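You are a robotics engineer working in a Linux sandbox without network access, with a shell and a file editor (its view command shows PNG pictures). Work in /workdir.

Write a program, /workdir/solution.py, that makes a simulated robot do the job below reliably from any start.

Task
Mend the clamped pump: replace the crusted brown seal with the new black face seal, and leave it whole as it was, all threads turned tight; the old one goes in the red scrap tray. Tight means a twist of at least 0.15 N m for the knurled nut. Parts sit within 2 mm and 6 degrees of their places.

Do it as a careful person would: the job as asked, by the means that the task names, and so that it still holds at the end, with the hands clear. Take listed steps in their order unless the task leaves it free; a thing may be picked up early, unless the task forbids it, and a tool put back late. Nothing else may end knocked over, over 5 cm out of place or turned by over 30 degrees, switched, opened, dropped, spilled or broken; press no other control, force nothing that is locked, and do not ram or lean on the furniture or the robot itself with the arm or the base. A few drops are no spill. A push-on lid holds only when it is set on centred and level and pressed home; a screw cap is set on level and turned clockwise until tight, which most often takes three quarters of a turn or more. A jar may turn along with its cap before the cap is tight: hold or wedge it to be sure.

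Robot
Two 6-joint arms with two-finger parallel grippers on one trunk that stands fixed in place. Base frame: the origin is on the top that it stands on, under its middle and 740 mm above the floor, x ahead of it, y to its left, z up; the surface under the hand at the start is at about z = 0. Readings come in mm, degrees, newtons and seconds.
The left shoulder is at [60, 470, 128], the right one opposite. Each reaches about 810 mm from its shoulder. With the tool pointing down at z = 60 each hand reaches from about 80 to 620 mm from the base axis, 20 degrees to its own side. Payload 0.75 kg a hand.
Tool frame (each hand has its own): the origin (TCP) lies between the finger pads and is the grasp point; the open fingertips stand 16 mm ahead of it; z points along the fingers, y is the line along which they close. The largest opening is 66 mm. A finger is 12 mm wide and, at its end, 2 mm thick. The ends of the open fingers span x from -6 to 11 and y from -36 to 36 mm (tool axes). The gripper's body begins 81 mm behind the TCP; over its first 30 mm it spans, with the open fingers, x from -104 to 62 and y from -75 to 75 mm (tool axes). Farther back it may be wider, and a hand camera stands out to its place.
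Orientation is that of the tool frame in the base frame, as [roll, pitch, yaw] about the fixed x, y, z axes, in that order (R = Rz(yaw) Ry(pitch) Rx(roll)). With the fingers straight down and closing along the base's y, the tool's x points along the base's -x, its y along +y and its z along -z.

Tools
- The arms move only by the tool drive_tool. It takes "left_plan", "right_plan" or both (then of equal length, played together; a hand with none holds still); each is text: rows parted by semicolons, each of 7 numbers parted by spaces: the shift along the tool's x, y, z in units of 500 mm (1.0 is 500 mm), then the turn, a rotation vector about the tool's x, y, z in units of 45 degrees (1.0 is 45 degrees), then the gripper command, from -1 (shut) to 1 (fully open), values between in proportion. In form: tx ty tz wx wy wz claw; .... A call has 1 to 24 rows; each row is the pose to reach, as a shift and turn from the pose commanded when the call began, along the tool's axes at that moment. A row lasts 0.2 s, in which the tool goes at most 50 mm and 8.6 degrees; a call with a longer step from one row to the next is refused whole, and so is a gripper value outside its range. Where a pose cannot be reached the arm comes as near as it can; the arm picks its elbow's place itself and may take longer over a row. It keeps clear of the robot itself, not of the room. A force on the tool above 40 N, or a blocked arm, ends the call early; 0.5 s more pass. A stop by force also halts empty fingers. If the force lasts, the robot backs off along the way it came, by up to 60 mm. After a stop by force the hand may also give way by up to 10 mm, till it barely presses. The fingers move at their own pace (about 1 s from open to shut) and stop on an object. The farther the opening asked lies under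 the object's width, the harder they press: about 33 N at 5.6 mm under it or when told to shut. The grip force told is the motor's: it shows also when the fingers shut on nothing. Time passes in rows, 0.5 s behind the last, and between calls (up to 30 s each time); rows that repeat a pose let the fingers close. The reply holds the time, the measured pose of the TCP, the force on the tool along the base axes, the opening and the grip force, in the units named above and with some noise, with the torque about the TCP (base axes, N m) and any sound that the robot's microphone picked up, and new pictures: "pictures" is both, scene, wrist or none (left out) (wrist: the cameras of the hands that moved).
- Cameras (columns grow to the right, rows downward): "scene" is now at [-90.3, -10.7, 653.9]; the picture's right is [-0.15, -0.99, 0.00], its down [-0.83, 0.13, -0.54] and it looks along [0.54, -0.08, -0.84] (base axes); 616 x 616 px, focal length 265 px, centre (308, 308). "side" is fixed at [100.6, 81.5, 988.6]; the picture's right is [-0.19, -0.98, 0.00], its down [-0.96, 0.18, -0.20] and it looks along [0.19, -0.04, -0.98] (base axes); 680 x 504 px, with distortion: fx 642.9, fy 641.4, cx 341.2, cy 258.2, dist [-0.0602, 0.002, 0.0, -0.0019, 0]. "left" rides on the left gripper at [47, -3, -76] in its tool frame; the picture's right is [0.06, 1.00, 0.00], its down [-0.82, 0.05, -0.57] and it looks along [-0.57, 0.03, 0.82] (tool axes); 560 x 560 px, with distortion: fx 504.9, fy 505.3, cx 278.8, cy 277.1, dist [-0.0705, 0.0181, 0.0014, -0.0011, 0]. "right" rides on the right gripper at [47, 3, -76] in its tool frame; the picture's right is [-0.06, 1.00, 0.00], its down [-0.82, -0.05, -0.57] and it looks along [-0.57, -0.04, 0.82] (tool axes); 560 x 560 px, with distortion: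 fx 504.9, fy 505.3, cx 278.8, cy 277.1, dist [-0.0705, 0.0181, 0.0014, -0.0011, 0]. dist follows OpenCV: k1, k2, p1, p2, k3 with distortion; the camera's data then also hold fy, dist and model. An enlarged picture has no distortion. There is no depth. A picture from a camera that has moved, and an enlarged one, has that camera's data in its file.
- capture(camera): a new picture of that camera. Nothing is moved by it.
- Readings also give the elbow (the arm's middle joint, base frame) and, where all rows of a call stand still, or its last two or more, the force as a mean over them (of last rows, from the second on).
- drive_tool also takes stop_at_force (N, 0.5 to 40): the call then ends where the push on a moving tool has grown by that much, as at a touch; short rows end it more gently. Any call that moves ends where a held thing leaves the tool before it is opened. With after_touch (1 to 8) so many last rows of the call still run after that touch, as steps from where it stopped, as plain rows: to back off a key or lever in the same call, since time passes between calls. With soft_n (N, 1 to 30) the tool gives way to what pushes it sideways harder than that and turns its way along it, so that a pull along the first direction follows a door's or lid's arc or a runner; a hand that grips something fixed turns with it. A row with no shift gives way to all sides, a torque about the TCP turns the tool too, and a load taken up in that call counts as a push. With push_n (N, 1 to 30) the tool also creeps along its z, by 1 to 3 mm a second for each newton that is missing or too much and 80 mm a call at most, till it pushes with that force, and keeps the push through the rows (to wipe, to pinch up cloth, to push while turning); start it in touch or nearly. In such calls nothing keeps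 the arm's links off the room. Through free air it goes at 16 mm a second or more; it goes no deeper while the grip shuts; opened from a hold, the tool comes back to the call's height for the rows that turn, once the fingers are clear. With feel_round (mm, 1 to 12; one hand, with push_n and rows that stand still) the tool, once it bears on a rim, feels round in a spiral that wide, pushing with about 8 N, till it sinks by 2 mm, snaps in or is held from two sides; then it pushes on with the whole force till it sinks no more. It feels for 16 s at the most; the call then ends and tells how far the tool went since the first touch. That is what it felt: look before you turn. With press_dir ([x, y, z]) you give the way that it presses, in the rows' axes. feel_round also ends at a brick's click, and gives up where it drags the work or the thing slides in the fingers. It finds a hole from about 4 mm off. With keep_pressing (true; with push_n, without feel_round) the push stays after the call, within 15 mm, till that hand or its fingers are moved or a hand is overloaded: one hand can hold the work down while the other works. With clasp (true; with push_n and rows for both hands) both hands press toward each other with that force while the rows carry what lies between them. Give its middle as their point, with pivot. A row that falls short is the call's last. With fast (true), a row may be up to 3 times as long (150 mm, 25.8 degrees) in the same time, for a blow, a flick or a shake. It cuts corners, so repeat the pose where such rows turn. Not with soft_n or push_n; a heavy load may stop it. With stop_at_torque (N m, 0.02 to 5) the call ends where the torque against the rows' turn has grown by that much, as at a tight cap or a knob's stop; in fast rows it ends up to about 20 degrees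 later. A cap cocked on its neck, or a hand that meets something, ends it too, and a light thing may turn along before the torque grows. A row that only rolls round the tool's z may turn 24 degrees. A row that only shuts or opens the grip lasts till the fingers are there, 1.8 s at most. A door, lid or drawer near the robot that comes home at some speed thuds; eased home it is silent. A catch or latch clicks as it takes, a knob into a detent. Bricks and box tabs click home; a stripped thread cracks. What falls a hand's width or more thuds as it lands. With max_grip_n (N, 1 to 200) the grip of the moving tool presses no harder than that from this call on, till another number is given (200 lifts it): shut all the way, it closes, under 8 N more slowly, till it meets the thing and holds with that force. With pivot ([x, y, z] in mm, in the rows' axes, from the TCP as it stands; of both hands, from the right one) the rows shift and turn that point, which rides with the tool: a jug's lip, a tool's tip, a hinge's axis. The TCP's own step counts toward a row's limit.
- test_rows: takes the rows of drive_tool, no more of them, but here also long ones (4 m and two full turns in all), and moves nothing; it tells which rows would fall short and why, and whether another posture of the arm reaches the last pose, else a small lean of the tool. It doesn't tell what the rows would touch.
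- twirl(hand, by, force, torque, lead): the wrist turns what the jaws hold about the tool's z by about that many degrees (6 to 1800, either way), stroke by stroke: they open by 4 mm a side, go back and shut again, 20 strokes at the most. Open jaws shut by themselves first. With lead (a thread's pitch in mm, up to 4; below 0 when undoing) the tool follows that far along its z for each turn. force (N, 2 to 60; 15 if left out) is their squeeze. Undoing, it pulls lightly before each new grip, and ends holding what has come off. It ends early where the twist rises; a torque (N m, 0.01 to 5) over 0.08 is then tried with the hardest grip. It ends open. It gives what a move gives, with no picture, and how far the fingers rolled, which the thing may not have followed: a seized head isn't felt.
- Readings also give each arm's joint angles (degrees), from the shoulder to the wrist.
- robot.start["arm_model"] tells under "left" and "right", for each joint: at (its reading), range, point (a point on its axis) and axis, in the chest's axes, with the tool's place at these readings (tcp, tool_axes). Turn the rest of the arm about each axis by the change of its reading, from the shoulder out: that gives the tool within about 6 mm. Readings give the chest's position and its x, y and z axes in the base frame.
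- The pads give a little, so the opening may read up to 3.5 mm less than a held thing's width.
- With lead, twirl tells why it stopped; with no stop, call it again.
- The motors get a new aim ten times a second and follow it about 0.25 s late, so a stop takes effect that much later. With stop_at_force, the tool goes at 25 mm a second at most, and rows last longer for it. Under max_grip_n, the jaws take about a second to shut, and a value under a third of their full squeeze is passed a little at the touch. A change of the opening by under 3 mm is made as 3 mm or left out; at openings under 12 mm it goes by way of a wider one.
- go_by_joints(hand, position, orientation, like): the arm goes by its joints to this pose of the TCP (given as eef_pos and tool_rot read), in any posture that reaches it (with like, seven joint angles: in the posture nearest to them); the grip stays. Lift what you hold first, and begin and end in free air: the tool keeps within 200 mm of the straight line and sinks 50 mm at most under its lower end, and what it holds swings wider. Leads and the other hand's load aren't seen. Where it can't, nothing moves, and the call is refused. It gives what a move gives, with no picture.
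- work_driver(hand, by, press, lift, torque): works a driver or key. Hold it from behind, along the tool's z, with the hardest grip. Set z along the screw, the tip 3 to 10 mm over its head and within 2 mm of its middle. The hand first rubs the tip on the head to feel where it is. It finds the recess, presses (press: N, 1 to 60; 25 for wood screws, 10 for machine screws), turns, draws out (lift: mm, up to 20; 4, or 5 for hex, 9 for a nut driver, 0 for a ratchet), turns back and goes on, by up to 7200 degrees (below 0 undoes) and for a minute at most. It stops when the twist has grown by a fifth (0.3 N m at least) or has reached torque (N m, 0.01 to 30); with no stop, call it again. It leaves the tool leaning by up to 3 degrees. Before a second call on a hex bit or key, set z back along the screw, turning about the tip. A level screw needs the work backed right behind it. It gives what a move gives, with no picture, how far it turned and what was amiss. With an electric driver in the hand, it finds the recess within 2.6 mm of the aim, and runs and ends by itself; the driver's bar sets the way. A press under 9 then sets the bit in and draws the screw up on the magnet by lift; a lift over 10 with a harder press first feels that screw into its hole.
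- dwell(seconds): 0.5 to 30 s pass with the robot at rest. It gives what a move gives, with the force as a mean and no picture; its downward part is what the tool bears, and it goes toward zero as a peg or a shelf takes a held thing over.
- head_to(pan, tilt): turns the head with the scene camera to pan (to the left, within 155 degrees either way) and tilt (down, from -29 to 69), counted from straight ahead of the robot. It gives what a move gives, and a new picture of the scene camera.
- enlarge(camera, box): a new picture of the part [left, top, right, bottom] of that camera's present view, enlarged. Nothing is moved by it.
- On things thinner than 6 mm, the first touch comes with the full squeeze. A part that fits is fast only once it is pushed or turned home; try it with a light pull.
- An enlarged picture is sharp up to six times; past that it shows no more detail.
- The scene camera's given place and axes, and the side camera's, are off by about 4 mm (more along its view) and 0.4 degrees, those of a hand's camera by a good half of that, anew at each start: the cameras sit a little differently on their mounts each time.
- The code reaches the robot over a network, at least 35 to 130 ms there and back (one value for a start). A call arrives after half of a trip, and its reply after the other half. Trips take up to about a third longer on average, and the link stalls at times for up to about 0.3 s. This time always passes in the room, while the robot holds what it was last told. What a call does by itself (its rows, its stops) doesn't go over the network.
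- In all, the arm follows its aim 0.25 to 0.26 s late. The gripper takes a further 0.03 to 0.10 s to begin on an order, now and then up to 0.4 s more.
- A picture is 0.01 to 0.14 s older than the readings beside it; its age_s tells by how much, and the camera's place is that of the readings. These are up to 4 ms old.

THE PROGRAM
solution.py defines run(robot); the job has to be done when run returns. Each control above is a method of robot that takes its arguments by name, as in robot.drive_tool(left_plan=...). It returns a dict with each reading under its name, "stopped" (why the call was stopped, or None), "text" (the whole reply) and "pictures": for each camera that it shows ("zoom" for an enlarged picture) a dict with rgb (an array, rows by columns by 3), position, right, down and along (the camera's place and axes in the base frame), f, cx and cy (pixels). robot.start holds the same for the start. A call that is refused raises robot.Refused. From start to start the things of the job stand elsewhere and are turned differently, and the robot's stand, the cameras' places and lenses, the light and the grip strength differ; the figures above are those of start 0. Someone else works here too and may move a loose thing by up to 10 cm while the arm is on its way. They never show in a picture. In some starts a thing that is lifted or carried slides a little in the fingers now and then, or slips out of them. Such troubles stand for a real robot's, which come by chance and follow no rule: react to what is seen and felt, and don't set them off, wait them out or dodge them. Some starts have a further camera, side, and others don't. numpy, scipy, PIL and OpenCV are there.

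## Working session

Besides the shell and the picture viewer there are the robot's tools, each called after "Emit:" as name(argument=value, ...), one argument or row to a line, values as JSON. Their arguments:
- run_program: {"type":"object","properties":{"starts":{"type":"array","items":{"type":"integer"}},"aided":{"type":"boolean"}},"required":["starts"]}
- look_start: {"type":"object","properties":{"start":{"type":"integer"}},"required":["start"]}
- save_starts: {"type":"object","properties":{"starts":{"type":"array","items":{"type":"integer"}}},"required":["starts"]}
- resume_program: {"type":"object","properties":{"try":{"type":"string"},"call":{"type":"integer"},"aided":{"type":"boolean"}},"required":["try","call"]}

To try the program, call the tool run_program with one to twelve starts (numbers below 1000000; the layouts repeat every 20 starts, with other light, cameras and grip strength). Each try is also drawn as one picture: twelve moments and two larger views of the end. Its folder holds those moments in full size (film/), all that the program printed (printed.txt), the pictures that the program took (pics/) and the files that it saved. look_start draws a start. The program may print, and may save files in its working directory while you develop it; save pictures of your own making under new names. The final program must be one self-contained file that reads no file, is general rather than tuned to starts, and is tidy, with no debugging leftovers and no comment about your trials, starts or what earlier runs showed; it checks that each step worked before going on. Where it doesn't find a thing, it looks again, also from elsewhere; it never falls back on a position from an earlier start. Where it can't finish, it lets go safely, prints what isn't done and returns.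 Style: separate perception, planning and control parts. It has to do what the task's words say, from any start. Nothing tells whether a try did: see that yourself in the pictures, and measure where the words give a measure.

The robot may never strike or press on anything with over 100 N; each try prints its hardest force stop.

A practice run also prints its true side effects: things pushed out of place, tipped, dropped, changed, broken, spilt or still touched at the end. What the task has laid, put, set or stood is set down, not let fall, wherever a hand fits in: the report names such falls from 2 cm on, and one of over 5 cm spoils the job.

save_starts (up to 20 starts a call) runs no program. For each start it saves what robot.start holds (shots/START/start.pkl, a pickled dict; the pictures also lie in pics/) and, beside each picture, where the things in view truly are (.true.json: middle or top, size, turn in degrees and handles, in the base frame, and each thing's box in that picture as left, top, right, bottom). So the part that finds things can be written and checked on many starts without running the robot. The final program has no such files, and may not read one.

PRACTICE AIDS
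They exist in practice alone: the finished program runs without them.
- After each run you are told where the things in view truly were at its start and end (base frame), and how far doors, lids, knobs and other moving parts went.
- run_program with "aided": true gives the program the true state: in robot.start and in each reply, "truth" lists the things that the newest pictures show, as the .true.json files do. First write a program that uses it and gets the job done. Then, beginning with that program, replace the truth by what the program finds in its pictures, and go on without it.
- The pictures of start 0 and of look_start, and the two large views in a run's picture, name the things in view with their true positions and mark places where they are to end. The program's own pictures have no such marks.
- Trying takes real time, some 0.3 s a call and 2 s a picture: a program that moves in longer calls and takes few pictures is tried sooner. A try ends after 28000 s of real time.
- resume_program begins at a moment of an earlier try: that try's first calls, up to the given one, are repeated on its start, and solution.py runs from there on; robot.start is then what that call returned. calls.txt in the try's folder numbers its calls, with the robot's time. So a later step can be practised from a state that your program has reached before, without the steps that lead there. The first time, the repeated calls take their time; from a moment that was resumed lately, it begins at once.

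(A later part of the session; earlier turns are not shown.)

```bash
cd /workdir; cat src/f_planning.py src/g_arm.py
```

```text
from e_scene import *
# ======================================================================
# Planning: kinematics
# ======================================================================

class Trouble(Exception):
    """A step did not work."""


class Chain:
    """An arm's kinematics, and what has been learnt of the errors in its readings."""

    STRAIGHT_ELBOW = 11.2
    MOST_STRETCH = 592.0  # from the shoulder to the wrist

    def __init__(self, start, side):
        model, chest = start["arm_model"][side], np.array(start["chest position"])
        self.used = [i for i, (low, high) in enumerate(model["range"]) if high > low]
        self.rest = np.array(model["at"])[self.used]
        self.limits = np.array(model["range"])[self.used]
        self.points = np.array(model["point"])[self.used] + chest
        self.axes = unit(np.array(model["axis"])[self.used])
        self.tool = pose(model["tcp"] + chest, Rotation.from_matrix(np.array(model["tool_axes"]).T).as_matrix())
        self.shoulder, elbow, wrist = self.points[[1, 2, 4]]
        self.lengths = math.dist(self.shoulder, elbow), math.dist(elbow, wrist), math.dist(wrist, self.tool[:3, 3])
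        self.errors = np.zeros(9)  # of the six joints' readings, and of the shoulder's place
        self.doubt = np.diag(np.array([1.0, 1.0, 1.5, 2.0, 3.0, 5.0, 6.0, 6.0, 3.0]) ** 2)

    def forward(self, joints):
        """The tool's pose as the robot reads it, and how it shifts and turns with each joint."""
        frame, points, axes = np.eye(4), [], []
        for point, axis, swing in zip(self.points, self.axes, turn(self.axes * (joints - self.rest)[:, None])):
            points.append(apply(frame, point))
            axes.append(frame[:3, :3] @ axis)
            frame = frame @ pose(point - swing @ point, swing)
        frame = frame @ self.tool
        return frame, np.vstack([np.radians(np.cross(axes, frame[:3, 3] - points)).T, np.transpose(axes)])

    def pose_at(self, joints, errors=None):
        """The tool's true pose."""
        errors = self.errors if errors is None else errors
        return shifted(self.forward(joints + errors[:6])[0], errors[6:])

    def solve(self, goal, seed):
        """The joint angles near the seed that give this true pose, or None if it is out of reach."""
        joints, goal = seed + self.errors[:6], shifted(goal, -self.errors[6:])
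        for _ in range(30):
            frame, jacobian = self.forward(joints)
            error = difference(goal, frame)
            if abs(error).max() < 0.005:
                joints = joints - self.errors[:6]
                return joints if (abs(joints - self.limits.mean(1)) < np.ptp(self.limits, axis=1) / 2 - 3).all() else None
            step = np.linalg.solve(jacobian.T @ jacobian + 1e-3 * np.eye(6), jacobian.T @ error)
            joints += step * min(1, 20 / abs(step).max())
            joints[2] = max(joints[2], self.STRAIGHT_ELBOW + 6)
        return None

    def strain(self, tools):
        """How near each tool pose is to the end of the reach (inf: beyond it), and how far the hand is rolled."""
        upper, fore, hand = self.lengths
        away = tools[..., :3, 3] - hand * tools[..., :3, 2] - self.shoulder
        stretch, level = np.linalg.norm(away, axis=-1), np.linalg.norm(away[..., :2], axis=-1)
        outward = unit(away * (1, 1, 0))
        fold = np.arccos(np.clip((fore ** 2 + stretch ** 2 - upper ** 2) / (2 * fore * stretch), -1, 1))
        slope = (np.arctan2(away[..., 2], level) - fold)[..., None]
        forearm = np.cos(slope) * outward + np.sin(slope) * Z
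        bend = np.degrees(np.arccos(np.clip((forearm * tools[..., :3, 2]).sum(-1), -1, 1)))
        roll = np.degrees(np.arctan2((outward * tools[..., :3, 1]).sum(-1), -(outward * tools[..., :3, 0]).sum(-1)))
        able = (stretch < self.MOST_STRETCH) & (level > 160) & (bend > 25) & (bend < 116)
        return np.where(able, (np.maximum(stretch - 540, 0) / 25) ** 2, np.inf), roll

    def posture(self, goal):
        """The joint angles, elbow up, that give this pose."""
        away = goal[:3, 3] - self.lengths[2] * goal[:3, 2] - self.shoulder
        seed = np.array([math.degrees(math.atan2(away[1], away[0])) * self.axes[0, 2], 15, 75, 0, 90, 0.0])
        seed[5] = turn_vector(self.forward(seed)[0][:3, :3].T @ goal[:3, :3])[2] * self.roll_sense
        joints = self.solve(goal, seed)
        if joints is None:
            raise Trouble(f"the place {goal[:3, 3].round()} is out of reach")
        return joints

    @property
    def roll_sense(self):
        """Whether the last joint turns about the tool's z or against it."""
        return np.sign(self.axes[5] @ self.tool[:3, 2])

    def raised(self, joints, lift):
        """The posture with the tool higher by lift, leaning outward as far as that takes; or None."""
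        tool = shifted(self.pose_at(joints), lift * Z)
        axis = np.cross(unit((tool[:3, 3] - self.shoulder) * (1, 1, 0)), Z)
        for lean in range(0, 36, 5):
            leaning = nudged(tool, np.r_[0, 0, 0, lean * axis])
            if lift == 0 or np.isfinite(self.strain(leaning)[0]):
                return self.solve(leaning, joints)
        return None

    def drift(self, travel):
        """The errors change with the posture: grow the doubt for a move of so many degrees."""
        self.doubt += np.diag(np.r_[[0.01] * 3, [0.03] * 3, [0.15] * 3] ** 2 * (1 + min(travel, 120) / 2))

    def learn(self, joints, seen, place, noise):
        """Kalman update: in this posture a thing was seen at that pose from the tool, and it is at this place."""
        def miss(errors):
            return difference(inverse(place) @ self.pose_at(joints, errors) @ seen, np.eye(4))

        before = self.errors.copy()
        for _ in range(3):
            now = miss(self.errors)
            slope = np.column_stack([(miss(self.errors + 0.01 * way) - now) / 0.01 for way in np.eye(9)])
            gain = self.doubt @ slope.T @ np.linalg.inv(slope @ self.doubt @ slope.T + noise)
            self.errors = before - gain @ (now + slope @ (before - self.errors))
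        self.doubt = (np.eye(9) - gain @ slope) @ self.doubt


# ======================================================================
# Planning: grasps, places and routes
# ======================================================================

AZIMUTHS = np.arange(0, 360, 15)
TILTS = np.arange(-32, 33, 8)  # about the line along which the fingers close
PAD_MIDDLE = 2.0               # along the tool's x


def stance(anchor, azimuth=0.0, tilt=0.0):
    """The tool pointing down with this point of it at the origin."""
    axes = turn(azimuth * Z) @ DOWN @ turn(tilt * Y)
    return pose(-axes @ anchor, axes)


@lru_cache
def grasps_of(kind):
    """The tool's poses in the frame of the part that it holds, by tilt and azimuth."""
    low, high = kind.band
    anchor = (PAD_MIDDLE, 0, FINGER_TIP - (high - low) / 2)
    return np.array([[shifted(stance(anchor, azimuth, tilt), ((low + high) / 2 + 0.05 * abs(tilt)) * Z)
                      for azimuth in AZIMUTHS] for tilt in TILTS])


def overlap(relief, tools, skin):
    """How much higher each tool pose would have to be for its skin to clear the relief."""
    points = skin @ np.swapaxes(tools[..., :3, :3], -1, -2) + tools[..., None, :3, 3]
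    return (relief[cells_of(points)] - points[..., 2]).max(-1)


@dataclass
class Transfer:
    cost: float = np.inf
    side: str = ""
    grasp: np.ndarray = None  # the tool in the part's frame
    goal: np.ndarray = None   # the part's pose at the end
    final: bool = True        # whether that is where it was wanted, or a stop on its way


def cheapest(transfers):
    return min(transfers, key=lambda transfer: transfer.cost, default=Transfer())


class Planner:
    def __init__(self, scene, chains):
        self.scene, self.chains = scene, chains
        self.tried = []  # tool poses that led to trouble

    def costs(self, side, tools, lift, opening, without=()):
        """How poor each of these tool poses is, to be come to from lift above; and the hand's roll in it."""
        chain = self.chains[side]
        strain, roll = chain.strain(tools)
        cost = np.maximum(strain, chain.strain(pose(lift * Z) @ tools)[0]) + (roll / 110) ** 2
        cost[abs(roll) > 145] = np.inf
        able = np.isfinite(cost)
        if able.any():
            tight, wide = (overlap(self.scene.relief(margin, without), tools[able], hand_skin(opening))
                           for margin in (2, 12))
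            cost[able] += np.where(tight > 0, np.inf, np.clip(wide - max(wide.min(), 0), 0, 15) / 5)
        for tool in self.tried:
            near = np.linalg.norm(tools[..., :3, 3] - tool[:3, 3], axis=-1) < 30
            cost += 2 * near * np.maximum(tools[..., :3, 0] @ tool[:3, 0], 0) ** 8
        return cost, roll

    def grasp_costs(self, side, part, frame, on_pump):
        lift = part.kind.gates[0] + 12 if on_pump else 35
        return self.costs(side, frame @ grasps_of(part.kind), lift, part.kind.opening, [part])

    def paired(self, side, part, here, there, goal, keep_yaw=False):
        """The best grasp, given the grasp costs at both ends."""
        total = here[0][:, :, None] + there[0][:, None] + abs(here[1][:, :, None] - there[1][:, None]) / 150
        total += (TILTS[:, None, None] / 11) ** 2
        if keep_yaw:
            total += np.where(np.eye(len(AZIMUTHS)), 0, np.inf)
        tilt, first, last = np.unravel_index(total.argmin(), total.shape)
        spin = upright(0, 0, 0, AZIMUTHS[last] - AZIMUTHS[first])
        return Transfer(total.min(), side, grasps_of(part.kind)[tilt, first], goal @ spin)

    def spots(self, part, near):
        """Places on the table with room for a part and the fingers, the nearest to a point first."""
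        free = self.scene.free & (self.scene.relief(2, [part]) < 1)
        room = CELL * cv2.distanceTransform(free.astype(np.uint8), cv2.DIST_L2, 5)
        needed = np.linalg.norm(part.kind.shape.skin[:, :2], axis=1).max() + 30
        points = GRID[::10, ::10][(room > needed)[::10, ::10]]
        points = points[points[:, 0] > 70]
        return points[np.argsort(np.linalg.norm(points - near * (1, 1, 0), axis=1))]

    def to_table(self, part, sides, onward=None):
        """A transfer to a free spot; onward tells what it costs to go on from there."""
        start, best = part.frame[:3, 3], Transfer()
        for side in sides:
            here = self.grasp_costs(side, part, part.frame, part.mounted)
            for point in self.spots(part, start)[:400]:
                way = math.dist(point[:2], start[:2]) / 40
                if way + here[0].min() >= best.cost:
                    break
                spot = pose(point)
                option = self.paired(side, part, here, self.grasp_costs(side, part, spot, False), spot)
                option.cost += way
                if onward and option.cost < best.cost:
                    option.cost += onward(option.goal)
                best = cheapest([best, option])
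        return best

    def to_place(self, part, goal, on_pump):
        """A transfer to the goal, or to a spot on the way where no one arm and grasp will do."""
        keep_yaw = on_pump and part.kind.period > 0
        theres = {side: self.grasp_costs(side, part, goal, on_pump) for side in self.chains}
        if part.kind is HOUSING:  # only with the fingers toward its ears does the camera see the studs past it
            for cost, _ in theres.values():
                cost += np.where(abs(wrap(AZIMUTHS, 180)) > 15, np.inf, abs(wrap(AZIMUTHS, 180)) / 20)

        def direct(frame, mounted=False):
            return cheapest(self.paired(side, part, self.grasp_costs(side, part, frame, mounted), there, goal, keep_yaw)
                            for side, there in theres.items() if np.isfinite(there[0].min()))

        best = direct(part.frame, part.mounted)
        if best.cost > 16:
            relay = self.to_table(part, self.chains, lambda frame: direct(frame).cost)
            relay.final = False
            best = cheapest([best, relay])
        return best

    def resting_place(self, side, part, grasp):
        """The nearest pose on the table for a part that is held already."""
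        turns = np.array([levelled(part.frame) @ upright(0, 0, 0, azimuth) for azimuth in AZIMUTHS])
        for point in self.spots(part, part.frame[:3, 3]):
            turns[:, :3, 3] = point + 6 * Z
            cost = self.costs(side, turns @ grasp, 20, part.kind.opening, [part])[0]
            if cost.min() < 6:
                return shifted(turns[cost.argmin()], -6 * Z)
        raise Trouble(f"there is no place for the {part.name}")

    def lookout(self, side, point, distance, opening):
        """A tool pose that points at a place from a distance, and its cost."""
        tools = np.array([[shifted(stance((0, 0, distance), azimuth, tilt), point) for azimuth in AZIMUTHS]
                          for tilt in TILTS])
        cost = self.costs(side, tools, 5, opening)[0] + (TILTS[:, None] / 16) ** 2
        cost[overlap(self.scene.relief(20), tools, hand_skin(opening)) > -20] = np.inf
        return tools.reshape(-1, 4, 4)[cost.argmin()], cost.min()

    def turner(self, nut):
        """The side whose hand best turns all the way round over this nut."""
        tools = np.array([nut.frame @ shifted(stance((0, 0, FINGER_TIP), azimuth), 12 * Z) for azimuth in AZIMUTHS])
        if overlap(self.scene.relief(2, [nut]), tools, hand_skin(NUT.opening)).max() > 0:
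            raise Trouble(f"there is no room to turn the {nut.name}")
        return min(self.chains, key=lambda side: math.dist(self.chains[side].shoulder, nut.frame[:3, 3]))

    def route(self, side, start, end, skin, without=()):
        """The two postures, above the start and the end, between which the lowest clear way leads."""
        chain, relief = self.chains[side], self.scene.relief(12, without)

        def clear(joints):
            return joints is not None and overlap(relief, chain.pose_at(joints), skin) < -8

        def lifted(joints):
            return [(lift, up) for lift in range(0, 250, 12) if clear(up := chain.raised(joints, lift))]

        pairs = itertools.product(lifted(start), lifted(end))
        for (_, first), (_, last) in sorted(pairs, key=lambda pair: pair[0][0] + pair[1][0]):
            count = 3 + int(max(abs(last - first)[:3].max() / 1.5, abs(last - first).max() / 8))
            if all(clear(first + share * (last - first)) for share in np.arange(1, count) * 0.618034 % 1):
                return first, last
        raise Trouble(f"the {side} arm has no clear way")


from f_planning import *
# ======================================================================
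# Control: the arms
# ======================================================================

FULL_OPENING = 66.0


class Link:
    """The robot's controls, with its latest readings."""

    def __init__(self, robot):
        self.robot, self.readings = robot, robot.start
        self.snaps = 0  # how many have been heard

    def call(self, control, **arguments):
        try:
            reply = getattr(self.robot, control)(**arguments)
        except self.robot.Refused as refusal:
            raise Trouble(f"{control} was refused: {refusal}") from refusal
        if "left_eef_pos" in reply:
            self.readings = reply
        self.snaps += "snap" in reply["text"]
        return reply

    def picture(self, camera, box=None):
        if box is None:
            return View(self.call("capture", camera=camera)["pictures"][camera])
        return View(self.call("enlarge", camera=camera, box=[int(edge) for edge in box])["pictures"]["zoom"])


class Arm:
    """One arm. Its poses are true poses: the readings, corrected by what its camera has seen."""

    GIVE = np.array([0.2, 0.2, 0.25, 0.8, 0.8, 0.8])  # of each joint, in degrees for a newton metre

    def __init__(self, link, side):
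        self.link, self.side = link, side
        self.chain = Chain(link.robot.start, side)
        self.aim = self.read_pose()  # what the motors were last told
        self.opening = FULL_OPENING
        self.camera = inverse(self.aim) @ View(link.robot.start["pictures"][side]).reported
        self.trim = np.zeros((2, 6))
        self.joints_at_fix = self.joints()
        self.calibrated = self.parked = False
        self.part = self.held = None  # what it holds, and its pose in the tool's frame

    def reading(self, name):
        return self.link.readings[f"{self.side}_{name}"]

    def read_pose(self):
        return pose(self.reading("eef_pos"), Rotation.from_euler("xyz", self.reading("tool_rot"), True).as_matrix())

    def joints(self):
        """The joint angles, sharpened by the reading of the tool's pose."""
        coarse = np.array(self.reading("joint angles"))[self.chain.used]
        frame, jacobian = self.chain.forward(coarse)
        weights = np.r_[[10] * 3, [15] * 3, [8] * 6]
        error = np.r_[difference(self.read_pose(), frame), np.zeros(6)]
        system = np.vstack([jacobian, np.eye(6)]) * weights[:, None]
        return coarse + np.linalg.lstsq(system, error * weights, rcond=None)[0]

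    def pose(self):
        return self.chain.pose_at(self.joints())

    def width(self):
        return self.reading("gripper_width")

    def push(self):
        """The force with which the tool bears down."""
        return self.reading("force")[2]

    def twist(self):
        """The torque against a clockwise turn of the hand."""
        return -float(self.read_pose()[:3, 2] @ self.reading("wrist_torque"))

    def look(self):
        view = self.link.picture(self.side)
        view.eye = self.pose() @ self.camera
        view.screens = [(finger_shape(self.width()), inverse(self.camera))]
        return view

    def correct(self, view, fit, place, loose=(0, 0, 0, 0, 0, 0)):
        """Learn where the arm is from the fit of a thing whose place is known, but for so much along each axis."""
        joints = self.joints()
        self.chain.drift(abs(joints - self.joints_at_fix).max())
        self.joints_at_fix = joints
        noise = np.linalg.inv(fit.information + 1e-4 * np.eye(6)) + np.diag(np.square(np.add(loose, 0.04)))
        self.chain.learn(joints, self.camera @ fit.frame, place, noise)
        view.eye = self.pose() @ self.camera

    def leads(self, joints):
        """How far each joint's aim has to lie ahead of it, against friction and sag: going down, going up."""
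        reach = math.dist(self.chain.forward(joints)[0][:2, 3], self.chain.shoulder[:2])
        return self.trim + [[-0.12, -0.0055 * reach, -0.76, -0.16, -0.3, -0.15],
                            [0.12, 0.55 - 0.0017 * reach, 0.12, 0.16, 0.22, 0.15]]

    def aim_for(self, joints, ways=0):
        """The aim that brings the joints here while they turn these ways (-1, 0 or 1)."""
        low, high = self.leads(joints)
        return self.chain.forward(joints + (low + high) / 2 + ways * (high - low) / 2)[0]

    def drive(self, aims, **options):
        """Send these aims as rows."""
        claw = np.clip(2 * self.opening / FULL_OPENING - 1, -1, 1)
        self.parked = False
        for first in range(0, len(aims), 24):
            steps = [inverse(self.aim) @ aim for aim in aims[first:first + 24]]
            rows = [[*(step[:3, 3] / 500), *(turn_vector(step) / 45), claw] for step in steps]
            plan = "; ".join(" ".join(f"{value:.6f}" for value in row) for row in rows)
            reply = self.link.call("drive_tool", **{f"{self.side}_plan": plan}, **options)
            self.aim = aims[first + len(steps) - 1]
            if reply["stopped"] or "out of reach" in reply["text"]:
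                self.anchor()
                raise Trouble(f"the {self.side} arm stopped: {reply['stopped'] or 'out of reach'}")

    def anchor(self):
        """Give the arm a known aim that keeps it where it is."""
        self.trim[:] = 0
        self.aim = self.aim_for(self.joints())
        self.link.call("go_by_joints", hand=self.side, position=self.aim[:3, 3].tolist(),
                       orientation=Rotation.from_matrix(self.aim[:3, :3]).as_euler("xyz", True).tolist(),
                       like=self.reading("joint angles"))

    def stations(self, start, end, step, straight=True):
        """Postures, a row apart, from one to another: with the TCP on a straight line, or joint by joint."""
        first, last = self.chain.pose_at(start)[:3, 3], self.chain.pose_at(end)[:3, 3]
        swing = abs(end - start)
        count = max(1, math.ceil(max(math.dist(first, last) / step, (swing[:5].max() + swing[5]) / 6)))
        path = []
        for share in np.arange(1, count + 1) / count:
            joints = start + share * (end - start)
            if straight:
                joints = self.chain.solve(pose(first + share * (last - first), self.chain.pose_at(joints)[:3, :3]), joints)
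            if joints is None:
                raise Trouble(f"the {self.side} arm can't reach along its way")
            path.append(joints)
        return path

    def follow(self, path, learn=True):
        """Go through these postures, with each joint's aim ahead of it by its friction."""
        ways, aims = np.zeros(6), []
        for before, joints in zip([self.joints()] + path, path):
            ways = np.where(abs(joints - before) > 0.03 / len(path), np.sign(joints - before), ways)
            aims.append(self.aim_for(joints, ways))
        self.drive(rows_through(self.aim, aims + [aims[-1]] * 2 + [self.aim_for(path[-1])]))
        if learn:
            miss = np.clip(path[-1] - self.joints(), -0.6, 0.6)
            self.trim += miss * (0.15 * abs(ways) + 0.3 * np.array([ways < 0, ways > 0]))

    def move(self, goal, step=15.0, learn=True):
        """Go straight to a pose nearby."""
        start = self.joints()
        end = self.chain.solve(goal, start)
        if end is None:
            raise Trouble(f"the {self.side} arm can't reach {goal[:3, 3].round()}")
        self.follow(self.stations(start, end, step), learn)

    def is_at(self, goal, within, height, point=(0, 0, FINGER_TIP)):
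        """Whether this point of the tool lies where it should, sideways and in height, and the tool is true."""
        now = self.pose()
        miss = apply(goal, point) - apply(now, point)
        return math.hypot(*miss[:2]) < within and abs(miss[2]) < height and \
            np.linalg.norm(difference(goal, now)[3:]) < within + 0.2

    def settle(self, goal, within=0.5, height=1.0, point=(0, 0, FINGER_TIP)):
        for _ in range(6):
            if self.is_at(goal, within, height, point):
                return
            self.move(goal, step=6)

    def lower(self, goal):
        """Go down toward the goal and past it until something bears the tool; tells how far above the goal."""
        height = self.pose()[2, 3] - goal[2, 3]
        for level in np.arange(height - 4.5, -25, -4.5):
            before = height
            self.move(shifted(goal, level * Z), step=2.5, learn=False)
            height = self.pose()[2, 3] - goal[2, 3]
            if height - level > 4 and before - height < 1.2 or height - level > 2 and self.push() > 8:
                break
        return height

    def press(self, force):
        """Bear down on what the tool touches, without tilting it."""
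        joints = self.joints()
        torques = -force * np.degrees(self.chain.forward(joints)[1][2]) / 1000
        aim = self.aim_for(joints, np.sign(torques) * (abs(torques) > 0.1 * force))
        aim = nudged(aim, self.chain.forward(joints)[1] @ (self.GIVE * torques))
        self.drive(rows_through(self.aim, [aim] * 2, 6))

    def relax(self):
        self.drive(rows_through(self.aim, [self.aim_for(self.joints())], 10))

    def roll_to(self, angle):
        """Turn only the hand, till it is rolled clockwise by this angle from its middle."""
        by = angle - self.rolled()
        count = max(1, math.ceil(abs(by) / 22))
        self.drive([self.aim @ upright(0, 0, 0, by * (i + 1) / count) for i in range(count)])

    def rolled(self):
        return self.joints()[5] * self.chain.roll_sense

    def grip(self, opening, force=200):
        self.opening = opening
        self.drive([self.aim] * 2, max_grip_n=force)
        return self.width()


def rows_through(start, aims, longest=45.0):
    """These aims, with more between those that are too far apart for one row."""
    rows = []
    for before, aim in zip([start] + aims, aims):
        step = difference(aim, before)
        count = max(1, math.ceil(max(np.linalg.norm(step[:3]) / longest, np.linalg.norm(step[3:]) / 8.2)))
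        rows += [nudged(before, step * (i + 1) / count) for i in range(count)]
    return rows
```

```bash
cd /workdir; cat src/h_watch.py src/j_job.py
```

```text
from g_arm import *
# ======================================================================
# Control: looking
# ======================================================================

def spun(frame, kind, most=180):
    """The pose turned about its own axis in steps, as far as that changes how this kind of part looks."""
    if not kind.period:
        return [frame]
    steps = int(min(most, kind.period / 2) // 6)
    return [frame @ upright(0, 0, 0, 6 * i) for i in sorted(range(-steps, steps + 1), key=abs)]


class Watch:
    """Keeps the scene up to date with the head's and the hands' cameras."""

    def __init__(self, link, scene):
        self.link, self.scene, self.head = link, scene, None

    # ---- with the head

    def turn_head(self, pan=0, tilt=60):
        self.head = View(self.link.call("head_to", pan=pan, tilt=tilt)["pictures"]["scene"])

    def enlarged(self, points, border=0):
        """An enlarged picture of the head's camera that takes in these points."""
        pixels = self.head.project(apply(inverse(self.head.eye), points))
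        box = np.r_[pixels.min(0) - border, pixels.max(0) + border]
        return self.link.picture("scene", np.clip(box, 0, np.tile(self.head.size, 2)))

    def survey(self):
        """Look the table over; the arms have to be out of the way."""
        scene = self.scene
        overview = Overview([self.enlarged([(x, side * y, 0) for x in (-60, 680) for y in (-20, 480)])
                             for side in (-1, 1)])
        if scene.pump is None:
            self.find_pump(overview)
        self.find_tray(overview)
        for part in scene.parts:
            if not part.lost and not part.mounted:
                part.lost = not overview.shows(apply(part.frame, part.kind.shape.skin))
        for part in scene.parts:
            if part.lost:
                self.find_part(overview, part)
        scene.note_clutter(overview)

    def find_pump(self, overview):
        for guess in overview.pump_guesses()[:4]:
            view = self.enlarged([apply(guess, 60 * Z)], 52)
            guesses = [guess @ upright(0, 0, 0, yaw + half) for yaw in (-4, 0, 4) for half in (0, 180)]
            fit = match(view, self.scene.pump_shape(), guesses, 8, [5, 5, 3, 0.3, 0.3, 3])
            if fit.share > 0.65:
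                return self.scene.place_pump(upright(*guess[:2, 3], 0, yaw_of(view.eye @ fit.frame)))
        raise Trouble("the pump is not in sight")

    def find_tray(self, overview):
        guesses = overview.tray_guesses()
        if not guesses:
            raise Trouble("the scrap tray is not in sight")
        self.scene.tray = guesses[0]

    def find_part(self, overview, part):
        scene, kind = self.scene, part.kind
        area = ConvexHull(kind.shape.skin[:, :2]).volume
        patches = overview.patches(scene.strangers(overview), kind.height / 2, 0.3 * area)
        points = [patch.mean(0) for patch in patches if len(patch) * CELL ** 2 < 2.5 * area]
        for point in sorted(points, key=lambda point: math.dist(point, part.frame[:3, 3]))[:4]:
            view = self.enlarged([point], 52)
            fit = match(view, kind.shape, spun(upright(*point[:2]), kind), 10 + kind.height / 3, [4, 4, 2, 1, 1, 4])
            if looks_like(view, kind, fit):
                part.frame = levelled(grounded(view.eye @ fit.frame, kind.shape, view.eye))
                part.lost = part.mounted = False
                return

    # ---- with a hand

    def check_fingers(self, arm):
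        """Where the camera sits relative to the fingers, and how well they show."""
        view, shape, frame = arm.look(), finger_shape(arm.width()), inverse(arm.camera)
        fits = [refine(view, shape, start, [2.5] * 3 + [0.25] * 3, prior=frame)
                for start in search(view, shape, [frame], 45, shrink=2)]
        return max(fits, key=lambda fit: fit.count, default=Fit(frame))

    def fix(self, arm, view, first=False):
        """Learn where the arm is from the pump in its picture."""
        scene = self.scene
        guesses = [scene.pump @ upright(0, 0, 0, yaw) for yaw in (range(-12, 13, 4) if first else [0])]
        others = scene.known(without=[arm.part, scene.housing] if scene.housing.mounted else [arm.part])
        fit = match(view, scene.pump_shape(), guesses, 45 if first else 10, [10] * 3 + [4 if first else 1.5] * 3, others)
        if fit.share < 0.55 or fit.count < 60:
            raise Trouble(f"the {arm.side} hand doesn't make out the pump")
        arm.correct(view, fit, scene.pump)

    def locate(self, arm, part, radius):
        """See exactly where a part is that should be within radius of its known place."""
        scene, kind, view = self.scene, part.kind, arm.look()
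        if part.mounted:
            self.fix(arm, view)
        others = [(PUMP, scene.pump), *scene.known(without=[part])]
        guesses = spun(part.frame, kind, 0 if part.mounted or radius < 10 else 12)
        fit = match(view, kind.shape, guesses, 6 if part.mounted else radius, [4, 4, 4, 1.5, 1.5, 4], others)
        if not looks_like(view, kind, fit):
            part.lost, part.mounted = True, False
            raise Trouble(f"the {part.name} is not where it was")
        if part.mounted:
            seat = scene.pump @ part.seat
            offset = difference(view.eye @ fit.frame, seat)
            part.frame = shifted(seat, (kind is NUT) * np.clip(offset[2], 0, 6) * Z)
            return offset
        floor = scene.floor(view.eye @ fit.frame)
        arm.correct(view, fit, levelled(view.eye @ fit.frame, floor), (100, 100, 0.3, 0.5, 0.5, 100))
        part.frame = levelled(view.eye @ fit.frame, (view.eye @ fit.frame)[2, 3])
        return None

    def regard(self, arm):
        """See how the part lies in the hand, where it may have slid, swung or twisted; gives the picture."""
        part, view = arm.part, arm.look()
        kind, tool = part.kind, view.eye @ inverse(arm.camera)
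        fit = match(view, kind.shape, spun(tool @ arm.held, kind, 30), 4, [1.5, 1.5, 1.5, 0.6, 0.6, 3])
        if fit.share < 0.8:
            pads = tool @ pose((PAD_MIDDLE, 0, FINGER_TIP - 3))
            guesses = [pads @ pose(axes=turn(swing * Y)) @ inverse(pads) @ shifted(tool @ arm.held, -drop * Z)
                       for drop in np.linspace(0, np.ptp(kind.band), 3) for swing in (0, -10, 10, -20, 20, -32, 32)]
            rough = match(view, kind.shape, guesses, 8, [4, 4, 4, 5, 5, 5])
            slid = match(view, kind.shape, spun(view.eye @ rough.frame, kind, 42), 2, [3, 3, 3, 3, 3, 3])
            fit = slid if slid.share > fit.share + 0.1 else fit
        if not looks_like(view, kind, fit):
            raise Trouble(f"the {part.name} doesn't show well in the hand")
        arm.held = arm.camera @ fit.frame
        view.screens.append((kind.shape, fit.frame))
        return view


from i_skills import *
# ======================================================================
# The job
# ======================================================================

class Job:
    TRIES = 5
    SNUG, TIGHT = 0.17, 0.28  # twists as the wrist reads them, with up to 0.1 N m of its own friction

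    def __init__(self, robot):
        link, self.scene = Link(robot), Scene()
        self.watch = Watch(link, self.scene)
        self.hands = Hands(link, self.scene, self.watch)
        self.planner = self.hands.planner

    def steps(self):
        scene = self.scene
        return [("find the pump, the new seal and the tray", self.begin),
                *[(f"take off the {nut.name}", partial(self.take_off, nut)) for nut in scene.nuts],
                ("take off the housing", partial(self.take_off, scene.housing)),
                ("take off the impeller", partial(self.take_off, scene.impeller)),
                ("put the old seal in the scrap tray", self.scrap),
                *[(f"put on the {part.name}", partial(self.put_on, part))
                  for part in (scene.new_seal, scene.impeller, scene.housing)],
                *[step for nut in scene.nuts for step in (
                    (f"put on the {nut.name}", partial(self.put_on, nut)),
                    (f"run the {nut.name} down", partial(self.do_up, nut, self.SNUG)))],
                *[(f"tighten the {nut.name}", partial(self.do_up, nut, self.TIGHT)) for nut in scene.nuts],
                ("check the pump and the tray", self.check)]

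    def persist(self, step):
        """Do a step, again if it doesn't work."""
        for attempt in range(self.TRIES):
            try:
                self.hands.recover() if attempt else self.planner.tried.clear()
                return step()
            except Trouble as trouble:
                print(f"  {trouble}")
        raise Trouble("it didn't work in several tries")

    def give_up(self):
        for action in (self.hands.recover, self.hands.park):
            try:
                action()
            except Trouble as trouble:
                print(f"  {trouble}")

    def review(self, part):
        """Clear the view, look the table over, and make sure of a part's place."""
        self.hands.park()
        self.watch.survey()
        if part.lost:
            raise Trouble(f"the {part.name} is not in sight")

    def begin(self):
        for arm in self.hands.arms.values():
            arm.anchor()
        self.watch.turn_head()
        self.review(self.scene.new_seal)

    def carry(self, part, plan, put):
        """Bring a part where the plan leads, by way of the table if it takes that, and put it there."""
        for _ in range(4):
            self.review(part)
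            transfer = plan()
            if not np.isfinite(transfer.cost):
                raise Trouble(f"there is no way to carry the {part.name}")
            arm = self.hands.take(transfer.side)
            self.hands.pick(arm, part, transfer.grasp)
            if transfer.final:
                return put(arm, transfer.goal)
            self.hands.set_down(arm, transfer.goal)
        raise Trouble(f"the {part.name} doesn't get to its place")

    def take_off(self, part):
        if part.kind is NUT and part.mounted:
            Wrench(self.hands, part).undo()
        self.carry(part, lambda: self.planner.to_table(part, self.hands.arms), self.hands.set_down)

    def scrap(self):
        seal = self.scene.old_seal
        self.carry(seal, lambda: self.planner.to_place(seal, shifted(self.scene.tray, TRAY_FLOOR * Z), False),
                   self.hands.set_down)

    def put_on(self, part):
        seat = self.scene.pump @ part.seat
        self.carry(part, lambda: self.planner.to_place(part, seat, True), self.hands.insert)

    def do_up(self, nut, torque):
        Wrench(self.hands, nut).do_up(torque)

    def check(self):
        self.review(self.scene.old_seal)


def run(robot):
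    job = Job(robot)
    steps = job.steps()
    for index, (what, step) in enumerate(steps):
        try:
            job.persist(step)
        except Trouble as trouble:
            job.give_up()
            print(f"Could not {what}: {trouble}.")
            print("Not done: " + "; ".join(name for name, _ in steps[index:]) + ".")
            return
    print("The pump is mended.")
```

```bash
cd /workdir; cat src/i_skills.py
```

```text
from h_watch import *
# ======================================================================
# Control: handling the parts
# ======================================================================

class Hands:
    """Both arms at work, one at a time."""

    def __init__(self, link, scene, watch):
        self.link, self.scene, self.watch = link, scene, watch
        self.arms = {side: Arm(link, side) for side in ("left", "right")}
        self.planner = Planner(scene, {side: arm.chain for side, arm in self.arms.items()})

    def travel(self, arm, goal, step=25.0):
        """Go to a pose, over what is in the way."""
        skin = hand_skin(max(arm.opening, round(arm.width())))
        if arm.part:
            load, sliding = apply(arm.held, arm.part.kind.shape.skin[::3]), np.ptp(arm.part.kind.band) * Z
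            skin = np.vstack([skin, load, load + sliding])
        start, end = arm.joints(), arm.chain.posture(goal)
        first, last = start, end
        if self.scene.pump is not None:
            first, last = self.planner.route(arm.side, start, end, skin, [arm.part])
        arm.follow(arm.stations(start, first, step / 2) + arm.stations(first, last, step, straight=False)
                   + arm.stations(last, end, step / 2))
        if not arm.is_at(goal, 12, 15):
            raise Trouble(f"the {arm.side} arm didn't get to {goal[:3, 3].round()}")

    def parking(self, arm, azimuth=0.0):
        return shifted(stance((0, 0, FINGER_TIP), azimuth), (260, math.copysign(380, arm.chain.shoulder[1]), 275))

    def park(self, but=None):
        for arm in self.arms.values():
            if arm is not but and not arm.parked:
                self.travel(arm, self.parking(arm), 35)
                arm.parked = True

    def take(self, side):
        """The arm of this side, calibrated, with the other one out of its way."""
        arm = self.arms[side]
        self.park(but=arm)
        if not arm.calibrated:
            self.calibrate(arm)
        return arm

    def calibrate(self, arm):
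        """Find how the camera sits, then see the pump from near by."""
        fits, inward = [], -np.sign(arm.chain.shoulder[1])
        for azimuth, opening in ((45, 56), (45, 36), (75, 56), (75, 36), (15, 56), (105, 46)):
            arm.opening = opening
            self.travel(arm, self.parking(arm, inward * azimuth))
            arm.grip(opening)
            fits = sorted(fits + [self.watch.check_fingers(arm)], key=lambda fit: -fit.share)[:2]
            if len(fits) == 2 and fits[1].share > 0.92:
                break
        if fits[1].share < 0.7:
            raise Trouble(f"the {arm.side} hand's camera doesn't make out its fingers")
        arm.camera = inverse(nudged(fits[0].frame, difference(fits[1].frame, fits[0].frame) / 2))
        arm.opening = 50
        for distance in (150, 110):
            tool, cost = self.planner.lookout(arm.side, apply(self.scene.pump, 60 * Z), distance, arm.opening)
            if np.isfinite(cost):
                self.travel(arm, tool)
                self.watch.fix(arm, arm.look(), first=not arm.calibrated)
                arm.calibrated = True
        if not arm.calibrated:
            raise Trouble(f"the {arm.side} hand can't get a view of the pump")

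    def pick(self, arm, part, grasp):
        kind, arm.opening = part.kind, part.kind.opening
        over = kind.height - kind.band[0]
        self.travel(arm, shifted(part.frame @ grasp, (over + 22) * Z))
        self.watch.locate(arm, part, 25)
        arm.move(shifted(part.frame @ grasp, (over + 6) * Z), step=8)
        self.watch.locate(arm, part, 6)
        tool = part.frame @ grasp
        arm.move(tool, step=5)
        arm.settle(tool, 0.6, 0.7)
        if not arm.is_at(tool, 2, 2):
            raise Trouble(f"the fingers don't get down to the {part.name}")
        arm.part, arm.held = part, inverse(arm.pose()) @ part.frame
        if abs(arm.grip(0) - kind.width) > 2:
            raise Trouble(f"the fingers don't hold the {part.name} as they should")
        lift = kind.gates[0] + 6 if part.mounted else 15
        arm.move(shifted(tool, lift * Z), step=6, learn=False)
        if arm.pose()[2, 3] - tool[2, 3] < lift - 8:
            raise Trouble(f"the {part.name} doesn't come off")
        part.mounted = False
        self.watch.regard(arm)

    def release(self, arm):
        """Let go of a part that is borne by something, and draw back."""
        part = arm.part
        arm.relax()
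        part.frame, arm.part = arm.pose() @ arm.held, None
        arm.grip(part.kind.opening)
        arm.move(shifted(arm.pose(), (part.kind.height - part.kind.band[0] + 10) * Z), step=6)

    def set_down(self, arm, goal):
        part = arm.part
        self.travel(arm, shifted(goal, 22 * Z) @ inverse(arm.held), 20)
        self.watch.regard(arm)
        arm.move(shifted(goal, 8 * Z) @ inverse(arm.held), step=5)
        if arm.lower(goal @ inverse(arm.held)) > 10:
            raise Trouble(f"something is in the way of the {part.name}")
        self.release(arm)
        self.watch.locate(arm, part, 12)

    def line_up(self, arm, goal):
        """Bring the held part exactly to a pose over the pump, by sight of both."""
        for _ in range(5):
            self.watch.fix(arm, self.watch.regard(arm))
            tool, foot = goal @ inverse(arm.held), arm.held[:3, 3]
            if arm.is_at(tool, 0.45, 1.5, foot):
                return
            arm.settle(tool, 0.3, 1.0, foot)

    def insert(self, arm, goal):
        """Put the held part over its shaft or studs, and send it home."""
        part, kind, snaps = arm.part, arm.part.kind, self.link.snaps

        def tool(height):
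            return shifted(goal, height * Z) @ inverse(arm.held)

        self.travel(arm, tool(kind.gates[0] + 10), 20)
        self.watch.fix(arm, self.watch.regard(arm))
        for _ in range(4):
            for gate in kind.gates:
                arm.move(tool(gate), step=4)
                self.line_up(arm, shifted(goal, gate * Z))
            if arm.lower(tool(0)) < kind.gates[-1] - 5.5:
                break
            arm.move(tool(kind.gates[0] + 4), step=5, learn=False)
        else:
            raise Trouble(f"the {part.name} doesn't go on")
        part.mounted = True
        for force in np.arange(6, kind.push + 1, 4):
            if self.link.snaps == snaps and arm.push() < 30:
                arm.press(force)
        self.release(arm)
        offset = self.watch.locate(arm, part, 6)
        if offset[2] > (7.5 if kind is NUT else 3) or math.hypot(*offset[:2]) > 2 or kind.snaps and self.link.snaps == snaps:
            raise Trouble(f"the {part.name} is not home")

    def recover(self):
        """After trouble: see what has become of a held part, and leave both hands empty and clear."""
        for arm in self.arms.values():
            part = arm.part
            if not arm.parked:
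                self.planner.tried.append(arm.pose())
            if part and arm.width() < 0.5 * part.kind.width:
                arm.part, part.lost, part.mounted = None, True, False
            elif part and part.mounted:
                self.release(arm)
            elif part:
                self.put_aside(arm)
            if arm.opening < 20:
                arm.grip(32)

    def put_aside(self, arm):
        part = arm.part
        part.frame = arm.pose() @ arm.held
        goal = self.planner.resting_place(arm.side, part, inverse(arm.held))
        self.travel(arm, shifted(goal, 15 * Z) @ inverse(arm.held), 20)
        arm.lower(goal @ inverse(arm.held))
        self.release(arm)
        part.lost = True


# ======================================================================
# Control: turning the nuts
# ======================================================================

class Wrench:
    """A hand over a nut that is on its stud."""

    END = 155.0      # a stroke goes from this roll of the hand to the opposite one
    THREAD = 4.7     # how high a nut stands when it is free

    def __init__(self, hands, nut):
        self.watch, self.nut = hands.watch, nut
        self.arm = arm = hands.take(hands.planner.turner(nut))
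        arm.opening = NUT.opening
        outward = nut.frame[:3, 3] - arm.chain.shoulder
        hands.travel(arm, self.tool(18, math.degrees(math.atan2(outward[1], outward[0]))))
        self.watch.locate(arm, nut, 6)

    def tool(self, lift=0.0, azimuth=None):
        azimuth = yaw_of(self.arm.pose()) - 180 if azimuth is None else azimuth
        return shifted(stance((0, 0, FINGER_TIP), azimuth), self.nut.frame[:3, 3] + (NUT.band[0] + lift) * Z)

    def gauge(self, roll):
        """Roll the open hand to the start of a stroke; tells how high the nut stands."""
        if not self.arm.is_at(self.tool(), 1.5, 25):
            self.arm.settle(self.tool(), 1.0, 1.5)
        self.arm.roll_to(roll)
        return self.watch.locate(self.arm, self.nut, 6)[2]

    def take_hold(self, force):
        tool = self.tool()
        self.arm.move(tool, step=6)
        self.arm.settle(tool, 0.8, 1.2)
        if abs(self.arm.grip(0, force) - NUT.width) > 2.5:
            raise Trouble(f"the fingers don't hold the {self.nut.name} as they should")

    def leave(self):
        self.arm.move(shifted(self.arm.pose(), 18 * Z), step=6)

    def undo(self):
        """Turn the nut till it stands loose on the end of its stud."""
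        before = np.inf
        for _ in range(14):
            height = self.gauge(self.END)
            self.take_hold(200 if height < 0.8 or height < before + 0.2 < 3 else 20)
            self.arm.roll_to(-self.END)
            self.arm.grip(NUT.opening)
            if min(height, before) > self.THREAD - 1.1 and np.isfinite(before):
                return self.leave()
            before = height
        raise Trouble(f"the {self.nut.name} doesn't come undone")

    def do_up(self, torque):
        """Turn the nut down till it resists with this twist."""
        arm = self.arm
        for _ in range(18):
            height = self.gauge(-self.END)
            self.take_hold(20 if height > 2 else 200)
            if height > 2:
                arm.press(2)
                arm.roll_to(self.END)
            tight = height <= 2 and self.feel_round(torque)
            arm.relax()
            arm.grip(NUT.opening)
            if tight:
                return self.leave()
        raise Trouble(f"the {self.nut.name} doesn't get tight")

    def feel_round(self, torque):
        """One stroke in steps, the smaller the more it resists. Tells whether the twist got to this torque."""
        arm, twist = self.arm, 0.0
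        while arm.rolled() < self.END - 15 and arm.width() > NUT.width - 1.8 and arm.is_at(self.tool(), 3, 4):
            arm.drive([arm.aim @ upright(0, 0, 0, 8 if twist > 0.14 or torque > 0.2 else 20)] * 3)
            twist = arm.twist()
            if twist >= torque:
                return True
        return False
```

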